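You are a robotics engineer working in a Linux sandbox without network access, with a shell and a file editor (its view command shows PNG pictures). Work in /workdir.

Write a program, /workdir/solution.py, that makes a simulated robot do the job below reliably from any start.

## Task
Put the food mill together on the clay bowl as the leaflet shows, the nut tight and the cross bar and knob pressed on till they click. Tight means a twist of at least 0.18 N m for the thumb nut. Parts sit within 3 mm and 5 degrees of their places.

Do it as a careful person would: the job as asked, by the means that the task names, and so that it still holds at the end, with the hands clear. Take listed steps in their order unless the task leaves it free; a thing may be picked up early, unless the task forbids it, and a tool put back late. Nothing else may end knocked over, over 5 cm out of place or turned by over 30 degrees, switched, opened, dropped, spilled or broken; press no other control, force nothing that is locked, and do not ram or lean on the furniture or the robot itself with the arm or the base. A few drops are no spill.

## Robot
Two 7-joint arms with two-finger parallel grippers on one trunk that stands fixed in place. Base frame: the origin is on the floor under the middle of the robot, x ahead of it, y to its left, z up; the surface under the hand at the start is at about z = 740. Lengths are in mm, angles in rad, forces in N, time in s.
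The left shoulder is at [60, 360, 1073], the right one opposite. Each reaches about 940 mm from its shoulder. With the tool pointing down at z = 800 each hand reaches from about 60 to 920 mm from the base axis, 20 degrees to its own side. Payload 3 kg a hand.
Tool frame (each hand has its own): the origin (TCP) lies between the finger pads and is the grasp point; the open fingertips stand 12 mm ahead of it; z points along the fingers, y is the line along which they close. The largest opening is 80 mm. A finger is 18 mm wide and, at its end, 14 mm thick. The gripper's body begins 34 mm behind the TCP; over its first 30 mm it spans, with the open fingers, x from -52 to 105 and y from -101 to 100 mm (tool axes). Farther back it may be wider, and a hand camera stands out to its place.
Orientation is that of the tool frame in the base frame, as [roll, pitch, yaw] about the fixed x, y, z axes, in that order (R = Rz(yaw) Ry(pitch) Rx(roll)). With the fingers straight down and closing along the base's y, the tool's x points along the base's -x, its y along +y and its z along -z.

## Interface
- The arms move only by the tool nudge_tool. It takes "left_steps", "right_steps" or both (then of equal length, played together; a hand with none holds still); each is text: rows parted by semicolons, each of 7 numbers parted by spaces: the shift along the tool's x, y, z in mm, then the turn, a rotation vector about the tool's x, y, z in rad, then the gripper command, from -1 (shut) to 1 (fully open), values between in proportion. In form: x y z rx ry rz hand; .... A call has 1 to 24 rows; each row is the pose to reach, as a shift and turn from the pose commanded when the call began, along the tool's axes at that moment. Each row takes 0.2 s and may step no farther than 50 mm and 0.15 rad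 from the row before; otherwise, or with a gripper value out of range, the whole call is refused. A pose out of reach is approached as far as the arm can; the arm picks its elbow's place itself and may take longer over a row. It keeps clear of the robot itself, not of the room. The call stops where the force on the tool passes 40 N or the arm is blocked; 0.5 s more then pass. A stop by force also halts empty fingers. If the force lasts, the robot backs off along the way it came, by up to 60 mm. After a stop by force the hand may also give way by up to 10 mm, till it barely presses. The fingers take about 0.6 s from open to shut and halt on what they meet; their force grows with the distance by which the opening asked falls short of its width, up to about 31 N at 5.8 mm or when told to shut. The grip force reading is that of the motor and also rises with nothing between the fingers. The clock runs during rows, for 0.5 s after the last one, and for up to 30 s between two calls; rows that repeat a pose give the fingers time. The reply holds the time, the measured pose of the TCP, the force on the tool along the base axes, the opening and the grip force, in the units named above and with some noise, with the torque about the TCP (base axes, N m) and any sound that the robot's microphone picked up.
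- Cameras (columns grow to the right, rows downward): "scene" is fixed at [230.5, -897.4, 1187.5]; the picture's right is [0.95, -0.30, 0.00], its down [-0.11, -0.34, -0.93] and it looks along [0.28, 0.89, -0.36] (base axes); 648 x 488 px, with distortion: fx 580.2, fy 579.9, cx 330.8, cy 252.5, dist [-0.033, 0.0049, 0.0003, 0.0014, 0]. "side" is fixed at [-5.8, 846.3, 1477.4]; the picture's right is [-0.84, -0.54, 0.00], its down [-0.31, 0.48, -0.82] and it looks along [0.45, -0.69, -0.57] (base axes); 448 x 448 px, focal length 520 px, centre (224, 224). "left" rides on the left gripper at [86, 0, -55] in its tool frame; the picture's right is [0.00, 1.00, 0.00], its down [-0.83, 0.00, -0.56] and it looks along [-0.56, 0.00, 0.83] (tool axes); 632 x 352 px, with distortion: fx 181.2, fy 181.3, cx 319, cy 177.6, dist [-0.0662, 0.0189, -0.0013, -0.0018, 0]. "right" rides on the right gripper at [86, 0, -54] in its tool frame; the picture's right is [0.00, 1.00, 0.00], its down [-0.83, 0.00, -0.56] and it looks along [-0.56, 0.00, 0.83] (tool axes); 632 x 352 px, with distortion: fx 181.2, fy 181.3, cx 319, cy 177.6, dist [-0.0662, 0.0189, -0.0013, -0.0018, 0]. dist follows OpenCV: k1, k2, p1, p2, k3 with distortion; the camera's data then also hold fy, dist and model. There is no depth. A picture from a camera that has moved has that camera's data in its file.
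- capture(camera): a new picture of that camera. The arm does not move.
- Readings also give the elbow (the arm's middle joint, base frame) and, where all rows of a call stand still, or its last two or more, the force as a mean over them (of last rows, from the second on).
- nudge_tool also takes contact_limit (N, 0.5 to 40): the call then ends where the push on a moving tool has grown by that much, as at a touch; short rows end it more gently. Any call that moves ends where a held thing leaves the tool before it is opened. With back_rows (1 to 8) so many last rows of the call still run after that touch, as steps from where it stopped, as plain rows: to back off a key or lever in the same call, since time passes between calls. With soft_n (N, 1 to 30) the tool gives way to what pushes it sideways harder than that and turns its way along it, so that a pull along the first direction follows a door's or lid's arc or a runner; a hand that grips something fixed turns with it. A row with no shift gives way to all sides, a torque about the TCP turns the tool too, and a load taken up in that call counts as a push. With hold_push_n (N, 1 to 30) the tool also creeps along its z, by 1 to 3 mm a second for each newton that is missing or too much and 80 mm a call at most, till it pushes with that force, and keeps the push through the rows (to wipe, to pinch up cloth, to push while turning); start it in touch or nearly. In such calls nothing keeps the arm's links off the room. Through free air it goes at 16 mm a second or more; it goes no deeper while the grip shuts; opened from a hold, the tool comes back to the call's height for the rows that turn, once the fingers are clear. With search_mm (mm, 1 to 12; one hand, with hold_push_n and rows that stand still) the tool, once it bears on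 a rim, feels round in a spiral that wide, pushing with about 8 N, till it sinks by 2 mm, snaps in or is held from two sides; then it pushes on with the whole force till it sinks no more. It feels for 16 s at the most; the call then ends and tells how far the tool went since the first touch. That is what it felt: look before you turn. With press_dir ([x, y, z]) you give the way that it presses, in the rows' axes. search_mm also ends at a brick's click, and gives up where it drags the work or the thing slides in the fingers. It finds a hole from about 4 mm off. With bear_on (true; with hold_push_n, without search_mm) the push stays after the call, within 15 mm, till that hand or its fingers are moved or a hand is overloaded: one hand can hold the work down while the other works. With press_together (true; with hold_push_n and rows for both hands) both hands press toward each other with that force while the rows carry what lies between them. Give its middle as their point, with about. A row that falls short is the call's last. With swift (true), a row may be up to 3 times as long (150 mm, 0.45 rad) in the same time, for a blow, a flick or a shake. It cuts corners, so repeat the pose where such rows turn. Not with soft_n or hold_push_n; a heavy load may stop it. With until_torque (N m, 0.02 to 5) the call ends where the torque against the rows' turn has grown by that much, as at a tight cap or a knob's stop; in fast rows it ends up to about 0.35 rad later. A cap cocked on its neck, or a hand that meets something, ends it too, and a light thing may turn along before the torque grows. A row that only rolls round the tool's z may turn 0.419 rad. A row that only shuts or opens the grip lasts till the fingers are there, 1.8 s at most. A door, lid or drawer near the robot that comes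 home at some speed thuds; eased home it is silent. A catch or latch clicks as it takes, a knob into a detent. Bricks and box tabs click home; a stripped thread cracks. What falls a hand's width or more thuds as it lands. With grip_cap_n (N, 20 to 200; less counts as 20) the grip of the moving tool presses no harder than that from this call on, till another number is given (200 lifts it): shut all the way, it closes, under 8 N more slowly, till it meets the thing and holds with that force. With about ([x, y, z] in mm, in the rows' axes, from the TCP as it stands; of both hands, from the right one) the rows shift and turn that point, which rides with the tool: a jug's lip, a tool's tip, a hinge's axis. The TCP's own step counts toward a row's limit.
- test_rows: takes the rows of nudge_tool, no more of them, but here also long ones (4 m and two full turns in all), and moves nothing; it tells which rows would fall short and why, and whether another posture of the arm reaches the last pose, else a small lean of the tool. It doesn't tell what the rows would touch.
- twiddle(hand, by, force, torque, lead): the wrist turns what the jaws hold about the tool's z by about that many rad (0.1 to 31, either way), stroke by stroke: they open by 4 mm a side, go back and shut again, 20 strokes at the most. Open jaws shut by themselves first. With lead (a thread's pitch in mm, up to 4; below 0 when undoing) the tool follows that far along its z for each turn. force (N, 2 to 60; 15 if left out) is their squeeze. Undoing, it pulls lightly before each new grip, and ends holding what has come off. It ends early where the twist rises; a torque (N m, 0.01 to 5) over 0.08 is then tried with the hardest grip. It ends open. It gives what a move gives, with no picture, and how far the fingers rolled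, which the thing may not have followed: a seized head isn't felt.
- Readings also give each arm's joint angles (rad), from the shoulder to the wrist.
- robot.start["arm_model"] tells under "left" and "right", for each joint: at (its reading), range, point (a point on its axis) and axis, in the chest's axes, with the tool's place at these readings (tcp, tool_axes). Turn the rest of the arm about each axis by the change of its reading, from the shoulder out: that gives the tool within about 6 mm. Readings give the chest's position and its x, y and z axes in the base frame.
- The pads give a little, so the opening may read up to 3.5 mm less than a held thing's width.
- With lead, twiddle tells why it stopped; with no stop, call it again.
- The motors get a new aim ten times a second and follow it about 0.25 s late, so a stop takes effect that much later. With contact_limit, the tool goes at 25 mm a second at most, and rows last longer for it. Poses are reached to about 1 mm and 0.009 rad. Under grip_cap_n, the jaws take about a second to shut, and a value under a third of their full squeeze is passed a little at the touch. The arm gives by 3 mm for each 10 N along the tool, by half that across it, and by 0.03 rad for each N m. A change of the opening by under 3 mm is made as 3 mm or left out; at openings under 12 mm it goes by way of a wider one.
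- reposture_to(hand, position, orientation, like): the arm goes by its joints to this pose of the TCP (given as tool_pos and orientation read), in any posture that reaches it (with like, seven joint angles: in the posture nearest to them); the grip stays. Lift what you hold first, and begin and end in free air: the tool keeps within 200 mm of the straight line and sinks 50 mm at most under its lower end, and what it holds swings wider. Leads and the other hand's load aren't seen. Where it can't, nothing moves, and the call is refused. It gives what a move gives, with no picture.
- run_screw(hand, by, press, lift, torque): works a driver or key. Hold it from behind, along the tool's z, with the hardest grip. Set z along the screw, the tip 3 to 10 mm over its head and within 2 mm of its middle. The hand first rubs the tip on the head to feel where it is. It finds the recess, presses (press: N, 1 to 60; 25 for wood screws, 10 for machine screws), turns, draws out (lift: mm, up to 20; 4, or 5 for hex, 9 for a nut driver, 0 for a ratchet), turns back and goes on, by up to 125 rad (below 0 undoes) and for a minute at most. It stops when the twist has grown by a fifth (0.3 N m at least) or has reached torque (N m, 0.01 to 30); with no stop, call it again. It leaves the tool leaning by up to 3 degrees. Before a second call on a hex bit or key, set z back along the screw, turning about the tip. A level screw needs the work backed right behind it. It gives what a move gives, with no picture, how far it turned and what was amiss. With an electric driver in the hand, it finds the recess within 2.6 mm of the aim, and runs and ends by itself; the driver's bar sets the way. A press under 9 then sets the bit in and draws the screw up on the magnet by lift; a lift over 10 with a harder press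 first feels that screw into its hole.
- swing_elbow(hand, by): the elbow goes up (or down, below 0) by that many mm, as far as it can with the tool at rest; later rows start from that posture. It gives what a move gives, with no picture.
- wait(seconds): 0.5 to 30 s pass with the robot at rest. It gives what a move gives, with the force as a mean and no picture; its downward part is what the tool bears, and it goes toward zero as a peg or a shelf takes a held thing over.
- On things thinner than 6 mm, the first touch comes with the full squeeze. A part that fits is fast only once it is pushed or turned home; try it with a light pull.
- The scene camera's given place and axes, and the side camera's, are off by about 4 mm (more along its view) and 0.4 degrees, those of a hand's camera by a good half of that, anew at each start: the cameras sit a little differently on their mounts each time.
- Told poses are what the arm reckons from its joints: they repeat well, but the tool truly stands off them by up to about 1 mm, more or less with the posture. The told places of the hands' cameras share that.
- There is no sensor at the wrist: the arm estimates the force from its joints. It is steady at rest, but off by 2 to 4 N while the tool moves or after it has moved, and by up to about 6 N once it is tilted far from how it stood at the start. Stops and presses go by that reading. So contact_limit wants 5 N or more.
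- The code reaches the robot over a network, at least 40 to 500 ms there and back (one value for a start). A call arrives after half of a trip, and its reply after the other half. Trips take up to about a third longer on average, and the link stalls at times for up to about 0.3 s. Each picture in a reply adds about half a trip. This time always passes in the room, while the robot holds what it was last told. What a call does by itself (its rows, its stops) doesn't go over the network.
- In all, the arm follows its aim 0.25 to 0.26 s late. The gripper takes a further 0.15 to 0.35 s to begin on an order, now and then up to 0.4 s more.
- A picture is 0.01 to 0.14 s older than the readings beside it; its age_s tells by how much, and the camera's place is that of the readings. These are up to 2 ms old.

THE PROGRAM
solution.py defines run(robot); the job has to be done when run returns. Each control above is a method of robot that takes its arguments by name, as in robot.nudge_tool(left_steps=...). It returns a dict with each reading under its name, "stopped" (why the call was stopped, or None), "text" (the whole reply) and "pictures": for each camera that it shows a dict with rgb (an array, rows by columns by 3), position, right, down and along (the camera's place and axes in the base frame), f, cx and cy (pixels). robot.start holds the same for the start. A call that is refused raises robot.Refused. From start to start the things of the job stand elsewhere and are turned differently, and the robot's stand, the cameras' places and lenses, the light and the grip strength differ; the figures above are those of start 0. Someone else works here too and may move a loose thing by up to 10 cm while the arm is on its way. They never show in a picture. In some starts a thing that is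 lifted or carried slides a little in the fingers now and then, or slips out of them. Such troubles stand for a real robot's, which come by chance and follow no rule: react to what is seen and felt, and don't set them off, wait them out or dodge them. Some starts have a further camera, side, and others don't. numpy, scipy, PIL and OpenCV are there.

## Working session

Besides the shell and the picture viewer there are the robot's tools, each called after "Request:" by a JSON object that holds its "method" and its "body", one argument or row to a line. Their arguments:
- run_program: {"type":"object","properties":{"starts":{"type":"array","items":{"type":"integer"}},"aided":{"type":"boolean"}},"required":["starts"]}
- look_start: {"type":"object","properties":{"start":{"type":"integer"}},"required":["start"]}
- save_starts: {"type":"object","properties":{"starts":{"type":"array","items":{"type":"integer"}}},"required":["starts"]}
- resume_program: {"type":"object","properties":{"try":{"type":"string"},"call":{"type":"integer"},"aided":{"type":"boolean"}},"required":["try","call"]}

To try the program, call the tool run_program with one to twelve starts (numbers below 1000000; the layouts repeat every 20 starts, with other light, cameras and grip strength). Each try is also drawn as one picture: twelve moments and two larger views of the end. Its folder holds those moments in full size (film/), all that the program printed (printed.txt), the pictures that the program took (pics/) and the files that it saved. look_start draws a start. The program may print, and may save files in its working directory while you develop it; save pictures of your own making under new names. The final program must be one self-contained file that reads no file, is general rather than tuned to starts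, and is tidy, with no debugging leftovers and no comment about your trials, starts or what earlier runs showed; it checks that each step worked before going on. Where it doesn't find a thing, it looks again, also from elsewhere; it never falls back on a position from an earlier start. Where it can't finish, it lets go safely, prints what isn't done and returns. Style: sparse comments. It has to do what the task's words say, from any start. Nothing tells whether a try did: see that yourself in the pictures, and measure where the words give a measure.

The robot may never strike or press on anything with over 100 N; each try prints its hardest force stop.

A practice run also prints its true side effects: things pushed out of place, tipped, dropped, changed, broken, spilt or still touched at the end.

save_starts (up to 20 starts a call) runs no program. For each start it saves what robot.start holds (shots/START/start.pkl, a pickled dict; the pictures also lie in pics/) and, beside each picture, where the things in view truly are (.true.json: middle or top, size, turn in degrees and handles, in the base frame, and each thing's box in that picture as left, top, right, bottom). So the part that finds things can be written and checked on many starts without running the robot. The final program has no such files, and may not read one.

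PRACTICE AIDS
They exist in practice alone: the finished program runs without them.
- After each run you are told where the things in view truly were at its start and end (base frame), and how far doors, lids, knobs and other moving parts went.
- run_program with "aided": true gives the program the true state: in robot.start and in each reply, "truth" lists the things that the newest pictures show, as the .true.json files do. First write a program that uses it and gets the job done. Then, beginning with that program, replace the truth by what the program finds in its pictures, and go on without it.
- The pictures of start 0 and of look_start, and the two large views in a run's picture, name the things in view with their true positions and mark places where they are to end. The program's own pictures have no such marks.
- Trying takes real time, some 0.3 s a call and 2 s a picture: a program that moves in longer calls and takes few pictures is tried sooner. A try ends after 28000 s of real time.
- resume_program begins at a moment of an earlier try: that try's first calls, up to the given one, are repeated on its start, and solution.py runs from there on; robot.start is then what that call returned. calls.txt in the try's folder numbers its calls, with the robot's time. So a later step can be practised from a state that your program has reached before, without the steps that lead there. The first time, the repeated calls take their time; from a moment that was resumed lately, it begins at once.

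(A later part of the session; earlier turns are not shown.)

```bash
cd /workdir && for s in 56 63 69 91; do echo == $s; grep -v '^      \.' runs/051_start$s/log.txt | grep -v "elbow" | sed -n '12,200p' | grep -v "search \(bowl\|hopper\|board\|leaflet\|bar\|sieve\|spring\)" | cut -c1-170; done
```

```text
== 56
  39.1 #21 yaws [[10.20 90] [10.40 105] [10.60 75] [11.30 60]] 
  76.6 #28 search knob 1.18 (579.6 -377.9 740.7 y0.0 t-0.1,0.2)  TRUE(579.0 -378.0 740 y-38 t0)
  90.4 #34 grasp knob (579.5 -377.8 769.7 y105.0 t6.4,-23.9)  TRUE(579.0 -378.0 740 y-38 t0)
 129.3 #50 search knob 1.18 (547.0 -275.1 745.1 y-0.0 t16.3,22.8)  TRUE(552.0 -268.0 738 y142 t31)
 137.0 #56 search nut 1.10 (662.1 -326.6 740.0 y-0.0 t-0.1,0.0)  TRUE(662.0 -327.0 740 y-139 t0)
 143.8 #61 grasp nut (662.0 -326.5 755.0 y15.0 t-24.2,-6.4)  TRUE(662.0 -327.0 740 y-139 t0)
 178.1 #76 search nut 1.12 (396.9 -82.6 739.8 y-0.0 t-0.1,-0.0)  TRUE(397.0 -83.0 740 y43 t0)
 186.4 #82 search paddle 0.86 (564.1 -208.3 740.3 y163.4 t-0.2,0.1)  TRUE(564.0 -209.0 740 y163 t0)
 204.2 #88 grasp paddle (563.9 -208.1 805.3 y-46.6 t-17.3,18.2)  TRUE(564.0 -209.0 740 y163 t0)
 208.1 #90 lift paddle [0.00 50.00 0.00] -2.90 2.00  TRUE(564.0 -209.0 740 y163 t0)
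 238.3 #104 search paddle 0.42 (366.7 213.4 782.7 y32.2 t28.9,43.2)  TRUE(344.0 177.0 683 y-169 t116)
 276.8 #124 search paddle 0.52 (366.2 213.8 782.1 y33.0 t28.1,43.6)  TRUE(344.0 177.0 683 y-169 t116)
 276.8 #124 search knob 1.11 (549.8 -278.5 751.7 y134.9 t40.1,39.9)  TRUE(562.0 -265.0 730 y140 t81)
 276.8 #124 search nut 0.92 (396.6 -83.4 739.2 y-0.0 t-0.2,-0.0)  TRUE(397.0 -83.0 740 y43 t0)
 276.8 #124 search crank 0.87 (453.5 -442.3 739.6 y-8.4 t-0.1,0.2)  TRUE(453.7 -441.7 740 y-9 t0)
 276.8 #124 options paddle 29 [] 
 276.8 #124 relays paddle 0 [[7.60 left] [7.90 left]] 
 320.6 #132 search paddle 0.34 (364.1 213.7 784.1 y32.5 t29.0,43.5)  TRUE(344.0 177.0 683 y-169 t116)
 325.3 #136 search paddle 0.41 (365.0 214.1 784.1 y32.4 t28.5,43.0)  TRUE(344.0 177.0 683 y-169 t116)
 372.2 #158 search paddle 0.53 (366.1 213.5 781.9 y32.5 t28.4,43.0)  TRUE(344.0 177.0 683 y-169 t116)
 372.2 #158 search knob 1.10 (549.8 -278.5 751.6 y135.0 t40.0,40.0)  TRUE(562.0 -265.0 730 y140 t81)
 372.2 #158 search nut 0.91 (397.1 -83.2 739.0 y-0.0 t-0.2,-0.0)  TRUE(397.0 -83.0 740 y43 t0)
 372.2 #158 search crank 0.88 (453.6 -442.3 739.2 y-8.5 t-0.1,0.3)  TRUE(453.7 -441.7 740 y-9 t0)
 372.2 #158 options paddle 26 [] 
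 372.2 #158 relays paddle 1 [[10.50 left] [10.70 right]] 
 415.7 #166 search paddle 0.50 (367.3 213.3 783.3 y32.1 t28.1,43.0)  TRUE(344.0 177.0 683 y-169 t116)
 420.6 #170 search paddle 0.61 (367.2 213.6 783.7 y32.5 t28.1,43.0)  TRUE(344.0 177.0 683 y-169 t116)
 426.2 #174 grasp paddle (332.8 161.0 755.2 y-123.2 t-6.8,-10.2)  TRUE(344.0 177.0 683 y-169 t116)
 435.8 #179 hold paddle (63.4 0.0 -27.5 y-155.8 t-51.7,-0.0) [0.58 (63.1 -0.5 -27.5 y-156.3 t-51.7,0.4)] [0.64 (63.5 -0.2 -26.9 y-156.6 t-52.0,0.3)] 
 452.0 #189 search paddle 0.58 (331.1 215.8 783.3 y71.9 t-5.0,51.6)  TRUE(336.0 172.0 683 y-130 t116)
 452.0 #189 options paddle 13 [] 
 452.0 #189 relays paddle 0 [[6.80 left] [6.90 left]] 
 476.7 #196 search paddle 0.52 (331.6 214.6 784.1 y71.2 t-4.6,50.7)  TRUE(336.0 172.0 683 y-130 t116)
 481.5 #200 search paddle 0.47 (330.8 214.7 785.2 y71.2 t-4.9,50.9)  TRUE(336.0 172.0 683 y-130 t116)
 525.9 #222 search paddle 0.56 (330.9 215.1 782.0 y71.8 t-5.4,51.4)  TRUE(336.0 172.0 683 y-130 t116)
 525.9 #222 search knob 1.11 (549.6 -278.4 751.5 y134.6 t40.3,39.8)  TRUE(562.0 -265.0 730 y140 t81)
 525.9 #222 search nut 0.94 (397.1 -83.3 739.0 y-0.0 t-0.1,0.0)  TRUE(397.0 -83.0 740 y43 t0)
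 525.9 #222 search crank 0.88 (453.6 -442.1 739.4 y-8.6 t-0.3,0.5)  TRUE(453.7 -441.7 740 y-9 t0)
 525.9 #222 options paddle 13 [] 
 525.9 #222 relays paddle 0 [[9.40 left] [9.60 left]] 
 567.3 #230 search paddle 0.55 (331.3 214.8 783.8 y71.7 t-5.3,50.7)  TRUE(336.0 172.0 683 y-130 t116)
 567.3 #230 options paddle 12 [] 
 567.3 #230 relays paddle 1 [[10.70 left] [11.60 left]] 
 575.8 #237 search paddle 0.59 (331.7 215.7 783.7 y72.3 t-4.9,51.2)  TRUE(336.0 172.0 683 y-130 t116)
 579.9 #240 grasp paddle (337.7 153.2 755.4 y-84.2 t2.2,-12.0)  TRUE(336.0 172.0 683 y-130 t116)
 589.1 #245 hold paddle (63.5 0.0 -27.6 y-155.8 t-51.7,-0.0) [0.47 (63.4 -0.2 -27.8 y-155.7 t-51.7,0.2)] [0.61 (63.7 -0.4 -27.1 y-155.1 t-51.9,0.5)] 
 602.5 #255 search paddle 0.69 (310.7 208.8 782.7 y102.3 t-30.3,41.9)  TRUE(336.0 173.0 683 y-100 t116)
 602.5 #255 options paddle 24 [] 
 602.5 #255 relays paddle 0 [[8.90 left] [9.10 left]] 
 618.9 #262 search paddle 0.67 (310.8 208.4 783.1 y101.8 t-30.0,42.0)  TRUE(336.0 173.0 683 y-100 t116)
 622.9 #265 grasp paddle (349.1 155.0 755.7 y-54.4 t22.3,-30.5)  TRUE(336.0 173.0 683 y-100 t116)
 639.0 #271 hold paddle (27.1 0.0 65.5 y155.8 t24.9,-0.0) [0.22 (26.8 0.4 64.9 y156.8 t24.1,0.1)] [0.30 (17.8 -4.9 69.0 y152.8 t19.7,-2.4)] 
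 665.4 #284 search paddle 0.88 (331.0 178.9 740.0 y2.5 t0.2,0.1)  TRUE(331.0 179.0 740 y2 t0)
 674.7 #290 search crank 1.00 (452.0 -440.3 740.6 y-8.7 t-0.4,0.6)  TRUE(453.7 -441.7 740 y-9 t0)
 698.1 #299 grasp crank (519.1 -450.4 764.0 y81.4 t-4.1,-24.1)  TRUE(453.7 -441.7 740 y-9 t0)
 736.8 #316 search crank 0.77 (574.7 -144.1 750.5 y2.3 t-3.3,56.5)  TRUE(580.7 -158.2 739 y-177 t90)
 736.8 #316 options crank 0 [] 
== 63
  41.5 #21 yaws [[13.30 285] [13.60 270] [15.40 225] [16.10 255]] 
  80.4 #28 search knob 1.21 (694.8 -213.1 741.0 y-0.0 t-0.2,0.1)  TRUE(695.0 -212.0 740 y27 t0)
  92.0 #34 grasp knob (694.7 -213.1 770.0 y75.0 t-6.7,-24.0)  TRUE(695.0 -212.0 740 y27 t0)
 128.8 #50 search knob 1.21 (712.6 -136.0 750.6 y4.6 t4.5,-56.4)  TRUE(714.0 -154.0 730 y-158 t81)
 136.1 #56 search knob 1.20 (712.6 -136.2 750.9 y4.6 t4.5,-56.4)  TRUE(714.0 -154.0 730 y-158 t81)
 136.1 #56 options knob 40 [] 
 136.1 #56 relays knob 0 [[4.90 right] [5.00 right]] 
 153.7 #65 search knob 1.16 (712.6 -136.4 751.8 y4.5 t4.5,-56.4)  TRUE(714.0 -154.0 730 y-158 t81)
 159.0 #69 grasp knob (714.9 -165.3 758.9 y94.5 t2.0,-25.5)  TRUE(714.0 -154.0 730 y-158 t81)
 172.2 #75 hold knob (2.2 0.0 29.9 y90.0 t0.2,-0.0) [0.95 (2.1 -0.1 29.8 y90.0 t0.3,0.1)] [0.98 (-3.8 -3.0 28.1 y90.0 t-11.1,-5.8)] 
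 191.2 #86 search knob 1.20 (543.6 -419.6 741.1 y-0.0 t-0.1,0.1)  TRUE(544.0 -419.0 740 y-132 t0)
 199.7 #92 search nut 1.06 (850.3 -220.7 739.9 y0.0 t-0.2,0.0)  TRUE(850.0 -220.0 740 y159 t0)
 206.4 #97 grasp nut (850.2 -220.7 755.0 y0.0 t-25.1,0.0)  TRUE(850.0 -220.0 740 y159 t0)
 232.6 #110 search paddle 0.88 (752.4 -50.1 741.1 y10.2 t-0.4,0.3)  TRUE(752.0 -49.0 740 y-170 t0)
 240.7 #115 grasp paddle (752.0 -49.8 806.1 y25.3 t-22.9,-10.4)  TRUE(752.0 -49.0 740 y-170 t0)
 275.1 #130 search paddle 0.57 (687.0 -64.7 782.3 y82.0 t-13.9,49.9)  TRUE(699.0 -106.0 683 y-120 t116)
 275.1 #130 options paddle 13 [] 
 275.1 #130 relays paddle 1 [[9.70 right] [11.30 right]] 
 291.5 #138 search paddle 0.64 (686.8 -64.2 782.9 y81.9 t-13.9,49.9)  TRUE(699.0 -106.0 683 y-120 t116)
 296.2 #141 grasp paddle (703.8 -125.2 755.5 y-74.3 t3.5,-10.8)  TRUE(699.0 -106.0 683 y-120 t116)
 319.7 #149 hold paddle (63.7 0.0 -26.8 y-155.8 t-51.8,-0.0) [0.47 (63.8 -0.1 -27.4 y-155.5 t-51.8,0.1)] [0.43 (63.6 0.4 -28.0 y-155.6 t-51.5,-0.4)] 
 342.4 #160 search paddle 0.37 (585.0 292.3 781.8 y-1.7 t47.7,20.0)  TRUE(544.0 279.0 683 y155 t116)
 390.8 #182 search paddle 0.55 (583.1 293.8 782.5 y-3.8 t48.5,18.2)  TRUE(544.0 279.0 683 y155 t116)
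 390.8 #182 search knob 1.07 (544.3 -420.1 741.2 y0.0 t-0.1,-0.0)  TRUE(544.0 -419.0 740 y-132 t0)
 390.8 #182 search nut 0.84 (783.0 -270.1 739.9 y-0.0 t0.0,0.0)  TRUE(783.0 -268.0 740 y151 t0)
 390.8 #182 search crank 0.85 (492.7 201.5 739.4 y10.8 t0.3,-0.1)  TRUE(492.9 202.6 740 y11 t0)
 390.8 #182 options paddle 25 [] 
 390.8 #182 relays paddle 0 [[7.40 right] [7.40 right]] 
 434.0 #190 search paddle 0.46 (583.6 293.9 783.8 y-4.3 t47.8,17.6)  TRUE(544.0 279.0 683 y155 t116)
 438.9 #194 search paddle 0.42 (582.6 293.9 782.0 y-3.7 t48.2,18.1)  TRUE(544.0 279.0 683 y155 t116)
 491.5 #218 search paddle 0.56 (583.3 293.5 782.0 y-3.8 t48.4,18.3)  TRUE(544.0 279.0 683 y155 t116)
 491.5 #218 search knob 1.07 (544.4 -420.2 741.3 y0.0 t-0.0,0.0)  TRUE(544.0 -419.0 740 y-132 t0)
 491.5 #218 search nut 0.84 (783.0 -269.8 740.1 y-0.0 t0.0,0.0)  TRUE(783.0 -268.0 740 y151 t0)
 491.5 #218 search crank 0.88 (492.8 201.6 739.3 y10.6 t0.3,-0.2)  TRUE(492.9 202.6 740 y11 t0)
 491.5 #218 options paddle 24 [] 
 491.5 #218 relays paddle 1 [[8.20 left] [8.20 left]] 
 537.8 #227 search paddle 0.62 (583.8 294.6 783.8 y-3.5 t47.9,17.9)  TRUE(544.0 279.0 683 y155 t116)
 540.9 #229 grasp paddle (525.3 272.7 754.6 y-159.5 t-12.0,-4.7)  TRUE(544.0 279.0 683 y155 t116)
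 551.4 #234 hold paddle (63.1 0.0 -27.8 y-155.8 t-51.7,-0.0) [0.50 (63.6 -0.1 -26.7 y-156.3 t-52.4,-0.2)] [0.59 (63.9 -0.4 -25.8 y-155.7 t-52.6,0.2)] 
 571.7 #245 search paddle 0.55 (551.6 424.7 783.1 y57.3 t7.7,51.0)  TRUE(546.0 383.0 683 y-145 t116)
 571.7 #245 options paddle 17 [] 
 571.7 #245 relays paddle 0 [[7.00 left] [7.00 left]] 
 596.9 #253 search paddle 0.70 (552.0 425.1 784.1 y56.7 t8.2,50.3)  TRUE(546.0 383.0 683 y-145 t116)
 602.0 #257 grasp paddle (541.5 361.0 754.9 y-99.3 t-6.1,-38.4)  TRUE(546.0 383.0 683 y-145 t116)
 614.6 #263 hold paddle (27.1 0.0 65.3 y155.8 t25.0,-0.0) [0.31 (26.9 0.1 65.1 y156.7 t23.7,0.1)] [0.32 (27.0 -0.3 64.6 y160.0 t23.0,-0.4)] 
 635.3 #274 search paddle 0.94 (544.7 493.6 739.8 y121.0 t0.0,0.2)  TRUE(545.0 494.0 740 y121 t0)
 644.0 #280 search crank 1.07 (492.5 202.1 739.9 y10.6 t0.1,-0.3)  TRUE(492.9 202.6 740 y11 t0)
 652.7 #284 grasp crank (559.4 214.5 762.7 y-79.3 t-4.5,24.2)  TRUE(492.9 202.6 740 y11 t0)
 688.2 #300 search crank 0.75 (613.1 222.4 750.3 y-4.7 t-6.3,-56.9)  TRUE(617.5 235.5 739 y174 t90)
 688.2 #300 options crank 2 [] 
 688.2 #300 relays crank 0 [[5.20 left] [5.20 left]] 
 697.6 #307 search crank 0.72 (619.6 222.7 750.3 y172.4 t5.9,57.0)  TRUE(617.5 235.5 739 y174 t90)
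 701.9 #310 grasp crank (578.1 230.8 753.6 y-5.9 t-1.7,-0.4)  TRUE(617.5 235.5 739 y174 t90)
 711.5 #315 hold crank (-41.8 -3.8 4.4 y-180.0 t-0.0,-57.3) [0.29 (-41.9 -3.8 4.4 y-179.4 t1.1,-57.3)] [0.38 (-41.8 -3.2 6.7 y-177.8 t0.9,-57.3)] 
 726.7 #325 search crank 0.76 (580.1 249.1 750.5 y173.2 t5.1,57.1)  TRUE(579.6 262.1 739 y175 t90)
 726.7 #325 options crank 8 [] 
 726.7 #325 relays crank 0 [[4.50 left] [4.50 left]] 
 737.0 #332 search crank 0.74 (581.0 249.7 751.1 y173.5 t4.9,57.1)  TRUE(579.6 262.1 739 y175 t90)
 739.2 #333 grasp crank (553.3 255.8 754.9 y-4.9 t-1.6,-0.8)  TRUE(579.6 262.1 739 y175 t90)
 749.0 #338 hold crank (-28.1 -3.8 4.4 y-179.8 t-0.0,-57.3) [0.35 (-28.1 -3.6 4.2 y179.6 t0.1,-57.3)] [0.42 (-28.1 -3.2 1.7 y179.8 t-0.1,-57.3)] 
 763.7 #348 search crank 0.75 (571.6 228.6 750.8 y148.6 t28.3,49.8)  TRUE(576.2 241.2 739 y150 t90)
 763.7 #348 options crank 4 [] 
 763.7 #348 relays crank 0 [[4.40 left] [4.50 left]] 
 773.6 #355 search crank 0.71 (572.9 229.4 750.2 y150.1 t27.9,49.9)  TRUE(576.2 241.2 739 y150 t90)
 777.9 #358 grasp crank (550.1 246.1 754.6 y-29.3 t-2.4,-2.9)  TRUE(576.2 241.2 739 y150 t90)
 787.3 #363 hold crank (-28.4 -3.8 4.3 y179.9 t0.0,-57.3) [0.35 (-28.4 -3.7 4.1 y179.5 t0.2,-57.3)] [0.42 (-28.4 -3.3 0.0 y-179.0 t-0.0,-57.3)] 
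 802.7 #373 search crank 0.64 (527.7 298.3 747.7 y-37.5 t-0.3,0.1)  TRUE(584.6 255.7 722 y145 t167)
== 69
  46.7 #21 yaws [[10.70 270] [11.40 300] [12.30 285] [12.40 255]] 
  85.5 #28 search knob 1.19 (517.0 -330.4 740.9 y-0.0 t-0.1,0.1)  TRUE(518.0 -330.0 740 y-56 t0)
  99.1 #32 grasp knob (517.0 -330.3 769.9 y120.0 t12.4,-21.5)  TRUE(518.0 -330.0 740 y-56 t0)
 130.4 #46 search knob 1.07 (369.1 -386.8 752.0 y87.6 t56.5,-2.4)  TRUE(388.0 -387.0 734 y-137 t81)
 139.0 #52 search knob 1.14 (368.9 -387.0 752.1 y88.3 t56.6,-1.7)  TRUE(388.0 -387.0 734 y-137 t81)
 139.0 #52 options knob 46 [] 
 139.0 #52 relays knob 0 [[5.00 right] [5.20 right]] 
 163.1 #61 search knob 1.18 (370.2 -385.9 751.1 y87.7 t56.6,-2.3)  TRUE(388.0 -387.0 734 y-137 t81)
 169.4 #65 grasp knob (399.2 -387.1 758.1 y177.7 t25.7,-1.1)  TRUE(388.0 -387.0 734 y-137 t81)
 185.4 #71 hold knob (2.3 0.0 29.4 y90.0 t0.0,-0.0) [0.99 (2.1 0.0 29.4 y90.0 t0.5,-0.0)] [1.00 (2.3 0.0 29.3 y90.0 t0.8,-0.0)] 
 206.2 #82 search knob 1.21 (509.7 -385.3 740.5 y-15.0 t0.0,0.0)  TRUE(510.0 -385.0 740 y84 t0)
 215.1 #88 search nut 1.11 (620.2 -250.6 739.5 y0.0 t-0.0,0.0)  TRUE(621.0 -250.0 740 y135 t0)
 228.0 #92 grasp nut (620.2 -250.6 754.5 y120.0 t12.4,-21.6)  TRUE(621.0 -250.0 740 y135 t0)
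 269.6 #108 search nut 0.78 (579.7 -175.0 751.8 y-8.9 t-8.9,-56.6)  TRUE(581.0 -167.0 735 y-9 t90)
 269.6 #108 options nut 0 [] 
 288.6 #117 search paddle 0.86 (614.5 -111.4 739.7 y159.5 t0.0,0.2)  TRUE(615.0 -111.0 740 y-21 t0)
 303.8 #123 grasp paddle (614.5 -111.2 804.7 y114.4 t10.3,-22.5)  TRUE(615.0 -111.0 740 y-21 t0)
 334.7 #138 search paddle 0.69 (552.2 -280.9 782.6 y-148.6 t-29.1,-42.5)  TRUE(577.0 -245.0 683 y10 t116)
 334.7 #138 options paddle 20 [] 
 334.7 #138 relays paddle 1 [[9.90 right] [10.00 right]] 
 348.0 #145 search paddle 0.73 (552.5 -280.8 782.8 y-148.7 t-29.2,-42.5)  TRUE(577.0 -245.0 683 y10 t116)
 353.8 #148 grasp paddle (588.3 -228.9 754.8 y55.5 t6.7,9.7)  TRUE(577.0 -245.0 683 y10 t116)
 369.9 #154 hold paddle (63.7 0.0 -27.7 y-155.8 t-51.9,-0.0) [0.63 (63.9 -0.0 -27.4 y-156.2 t-52.0,0.1)] [0.57 (63.5 -0.4 -28.0 y-155.9 t-51.8,0.3)] 
 395.9 #166 search paddle 0.41 (654.2 -65.0 782.8 y-17.8 t51.7,5.7)  TRUE(613.0 -70.0 683 y140 t116)
 446.5 #187 search paddle 0.55 (654.8 -66.0 781.3 y-18.1 t51.4,5.7)  TRUE(613.0 -70.0 683 y140 t116)
 446.5 #187 search knob 1.12 (510.0 -386.5 739.8 y-15.0 t-0.1,0.1)  TRUE(510.0 -385.0 740 y84 t0)
 446.5 #187 search nut 0.63 (579.2 -175.8 751.8 y-9.3 t-9.3,-56.5)  TRUE(581.0 -167.0 735 y-9 t90)
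 446.5 #187 search crank 0.78 (382.3 -160.3 748.7 y26.4 t-0.8,-0.7)  TRUE(383.0 -160.3 747 y27 t8)
 446.5 #187 options paddle 22 [] 
 446.5 #187 relays paddle 1 [[10.00 left] [10.30 left]] 
 497.7 #197 search paddle 0.64 (655.2 -66.6 783.1 y-18.3 t51.3,5.5)  TRUE(613.0 -70.0 683 y140 t116)
 503.2 #200 grasp paddle (592.5 -73.4 755.2 y-173.9 t-11.7,-1.0)  TRUE(613.0 -70.0 683 y140 t116)
 513.2 #205 hold paddle (62.9 0.0 -27.2 y-155.8 t-51.7,-0.0) [0.51 (62.8 -0.3 -27.6 y-156.5 t-51.7,0.4)] [0.52 (62.8 -0.3 -27.7 y-156.6 t-51.6,0.3)] 
 535.6 #216 search paddle 0.42 (647.6 -46.6 782.6 y9.9 t43.3,28.7)  TRUE(614.0 -70.0 683 y170 t116)
 583.0 #237 search paddle 0.47 (647.9 -47.3 782.0 y11.7 t41.8,30.1)  TRUE(614.0 -70.0 683 y170 t116)
 583.0 #237 search knob 1.11 (509.8 -386.2 740.1 y0.0 t-0.1,0.1)  TRUE(510.0 -385.0 740 y84 t0)
 583.0 #237 search nut 0.64 (579.4 -175.7 751.8 y-9.6 t-9.6,-56.5)  TRUE(581.0 -167.0 735 y-9 t90)
 583.0 #237 search crank 0.81 (382.2 -160.0 748.5 y26.9 t-1.0,-4.5)  TRUE(383.0 -160.3 747 y27 t8)
 623.0 #243 search paddle 0.39 (648.6 -48.7 782.2 y12.0 t41.5,30.6)  TRUE(614.0 -70.0 683 y170 t116)
 682.1 #264 search paddle 0.45 (649.0 -47.3 782.0 y11.5 t42.1,29.7)  TRUE(614.0 -70.0 683 y170 t116)
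 682.1 #264 search knob 1.11 (509.5 -386.0 740.8 y0.0 t-0.2,0.1)  TRUE(510.0 -385.0 740 y84 t0)
 682.1 #264 search nut 0.57 (579.3 -175.2 751.8 y-12.8 t-12.7,-55.9)  TRUE(581.0 -167.0 735 y-9 t90)
 682.1 #264 search crank 0.90 (382.1 -160.1 748.6 y27.3 t-0.9,-6.1)  TRUE(383.0 -160.3 747 y27 t8)
 722.7 #270 search paddle 0.38 (647.4 -46.8 782.6 y11.8 t41.8,29.8)  TRUE(614.0 -70.0 683 y170 t116)
 742.1 #279 search crank 0.99 (382.4 -159.2 749.4 y27.1 t-0.4,-7.5)  TRUE(383.0 -160.3 747 y27 t8)
 761.0 #286 grasp crank (442.7 -131.6 776.8 y-64.1 t-15.1,22.4)  TRUE(383.0 -160.3 747 y27 t8)
== 91
  46.4 #21 yaws [[9.80 90] [9.90 105] [10.20 270] [10.30 285]] 
  86.7 #28 search knob 1.17 (573.4 -193.3 740.6 y-0.1 t-0.2,0.3)  TRUE(573.0 -192.0 740 y-104 t0)
 101.9 #34 grasp knob (573.3 -193.1 769.6 y119.9 t12.3,-21.3)  TRUE(573.0 -192.0 740 y-104 t0)
 144.2 #50 search knob 1.19 (509.4 -143.4 751.3 y15.3 t14.9,-54.5)  TRUE(514.0 -160.0 734 y17 t81)
 153.2 #56 search knob 1.22 (509.5 -143.1 750.7 y15.9 t15.5,-54.4)  TRUE(514.0 -160.0 734 y17 t81)
 153.2 #56 options knob 61 [] 
 153.2 #56 relays knob 0 [[4.90 right] [5.00 right]] 
 174.2 #65 search knob 1.15 (509.7 -142.6 751.6 y15.0 t14.7,-54.7)  TRUE(514.0 -160.0 734 y17 t81)
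 180.5 #69 grasp knob (517.2 -170.6 758.6 y105.1 t6.5,-24.8)  TRUE(514.0 -160.0 734 y17 t81)
 201.7 #76 hold knob (2.4 0.0 29.9 y90.0 t-0.4,-0.0) [0.99 (2.3 0.0 29.9 y90.0 t-0.2,-0.0)] [0.99 (2.4 0.0 29.8 y90.0 t-0.0,-0.1)] 
 223.5 #87 search knob 1.17 (579.5 -281.9 740.5 y-0.0 t0.0,0.1)  TRUE(580.0 -280.0 740 y-156 t0)
 234.0 #93 search nut 1.15 (362.5 -416.7 739.6 y0.0 t-0.0,-0.0)  TRUE(363.0 -416.0 740 y-45 t0)
 250.6 #98 grasp nut (362.5 -416.7 754.6 y165.0 t24.0,-6.5)  TRUE(363.0 -416.0 740 y-45 t0)
 283.6 #113 search nut 0.31 (271.6 -54.3 739.3 y0.0 t-0.0,-0.0)  TRUE(371.0 -221.0 0 y-19 t0)
 333.9 #134 search paddle 0.75 (577.9 -99.6 739.9 y84.2 t0.2,0.1)  TRUE(578.0 -96.0 740 y-96 t0)
 333.9 #134 search knob 1.07 (579.8 -283.0 740.5 y0.0 t-0.1,0.1)  TRUE(580.0 -280.0 740 y-156 t0)
 333.9 #134 search nut 0.35 (580.0 -282.9 739.0 y-0.0 t-0.0,0.0)  TRUE(371.0 -221.0 0 y-19 t0)
 333.9 #134 search crank 0.83 (270.2 -55.8 739.1 y-86.9 t0.5,0.2)  TRUE(270.2 -52.3 740 y-87 t0)
 373.0 #140 search nut 0.51 (692.4 -141.0 755.6 y99.6 t43.8,4.6)  TRUE(371.0 -221.0 0 y-19 t0)
 430.4 #161 search paddle 0.80 (577.4 -98.2 740.2 y84.1 t-0.2,0.1)  TRUE(578.0 -96.0 740 y-96 t0)
 430.4 #161 search knob 1.00 (580.7 -281.1 741.5 y0.0 t-0.2,0.1)  TRUE(580.0 -280.0 740 y-156 t0)
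 430.4 #161 search nut 0.36 (432.4 -61.0 747.8 y-0.0 t-0.0,0.1)  TRUE(371.0 -221.0 0 y-19 t0)
 430.4 #161 search crank 0.78 (270.2 -55.6 739.7 y-87.0 t0.2,-0.5)  TRUE(270.2 -52.3 740 y-87 t0)
 470.4 #167 search nut 0.31 (433.0 -58.3 747.1 y0.0 t-0.0,0.1)  TRUE(371.0 -221.0 0 y-19 t0)
 489.5 #176 search paddle 0.96 (577.8 -97.5 739.4 y83.7 t-0.2,0.6)  TRUE(578.0 -96.0 740 y-96 t0)
 505.9 #182 grasp paddle (577.6 -96.9 804.4 y128.6 t15.3,-18.9)  TRUE(578.0 -96.0 740 y-96 t0)
 548.5 #198 search paddle 0.63 (497.6 -110.1 785.6 y98.7 t-20.6,45.9)  TRUE(515.0 -147.0 688 y-96 t117)
 548.5 #198 options paddle 8 [] 
 548.5 #198 relays paddle 1 [[10.80 right] [11.50 left]] 
 566.2 #206 search paddle 0.65 (497.0 -108.8 786.0 y99.5 t-20.6,45.7)  TRUE(515.0 -147.0 688 y-96 t117)
 571.4 #208 grasp paddle (523.2 -164.6 758.7 y-62.3 t14.2,-9.4)  TRUE(515.0 -147.0 688 y-96 t117)
 582.6 #213 hold paddle (62.8 0.0 -23.0 y-155.8 t-51.8,-0.0) [0.23 (63.1 -0.4 -22.8 y-155.6 t-52.3,-0.3)] [0.64 (65.1 0.2 -18.1 y-155.5 t-53.6,-0.0)] 
 599.5 #223 search paddle 0.69 (505.4 -133.7 782.6 y147.2 t-50.8,8.4)  TRUE(548.0 -140.0 683 y-55 t116)
 599.5 #223 options paddle 16 [] 
 599.5 #223 relays paddle 1 [[8.90 right] [9.70 left]] 
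 612.1 #230 search paddle 0.62 (505.2 -133.5 782.9 y146.5 t-50.6,8.4)  TRUE(548.0 -140.0 683 y-55 t116)
 617.9 #233 grasp paddle (567.0 -143.7 754.1 y-9.4 t12.4,-2.0)  TRUE(548.0 -140.0 683 y-55 t116)
 625.4 #238 hold paddle (63.4 0.0 -27.9 y-155.8 t-51.7,-0.0) [0.54 (63.8 0.1 -28.0 y-156.4 t-52.0,-0.2)] [0.61 (64.0 -0.2 -27.3 y-156.0 t-52.2,0.2)] 
 642.3 #248 search paddle 0.68 (505.0 -134.8 782.8 y147.1 t-51.0,8.6)  TRUE(547.0 -141.0 683 y-55 t116)
 642.3 #248 options paddle 17 [] 
 642.3 #248 relays paddle 0 [[8.10 right] [8.20 right]] 
 667.0 #255 search paddle 0.64 (505.8 -136.1 785.1 y145.9 t-50.7,8.3)  TRUE(547.0 -141.0 683 y-55 t116)
 674.6 #259 grasp paddle (570.3 -146.7 756.9 y-9.3 t37.7,-6.7)  TRUE(547.0 -141.0 683 y-55 t116)
 691.6 #265 hold paddle (27.7 0.0 66.0 y155.8 t25.0,-0.0) [0.16 (27.7 0.4 65.9 y156.1 t24.7,0.1)] [0.22 (27.7 -6.9 66.4 y161.8 t23.9,-4.6)] 
 716.6 #277 search paddle 0.89 (524.1 -118.3 739.4 y155.7 t-0.3,0.2)  TRUE(524.0 -117.0 740 y-24 t0)
 726.7 #283 search crank 1.02 (271.0 -53.4 739.3 y-87.0 t0.0,0.2)  TRUE(270.2 -52.3 740 y-87 t0)
 753.2 #291 grasp crank (274.5 -121.2 762.4 y-177.1 t24.9,1.5)  TRUE(270.2 -52.3 740 y-87 t0)
 795.1 #307 search crank 0.97 (376.5 143.1 740.5 y140.7 t0.3,-0.0)  TRUE(377.2 144.8 740 y141 t0)
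```

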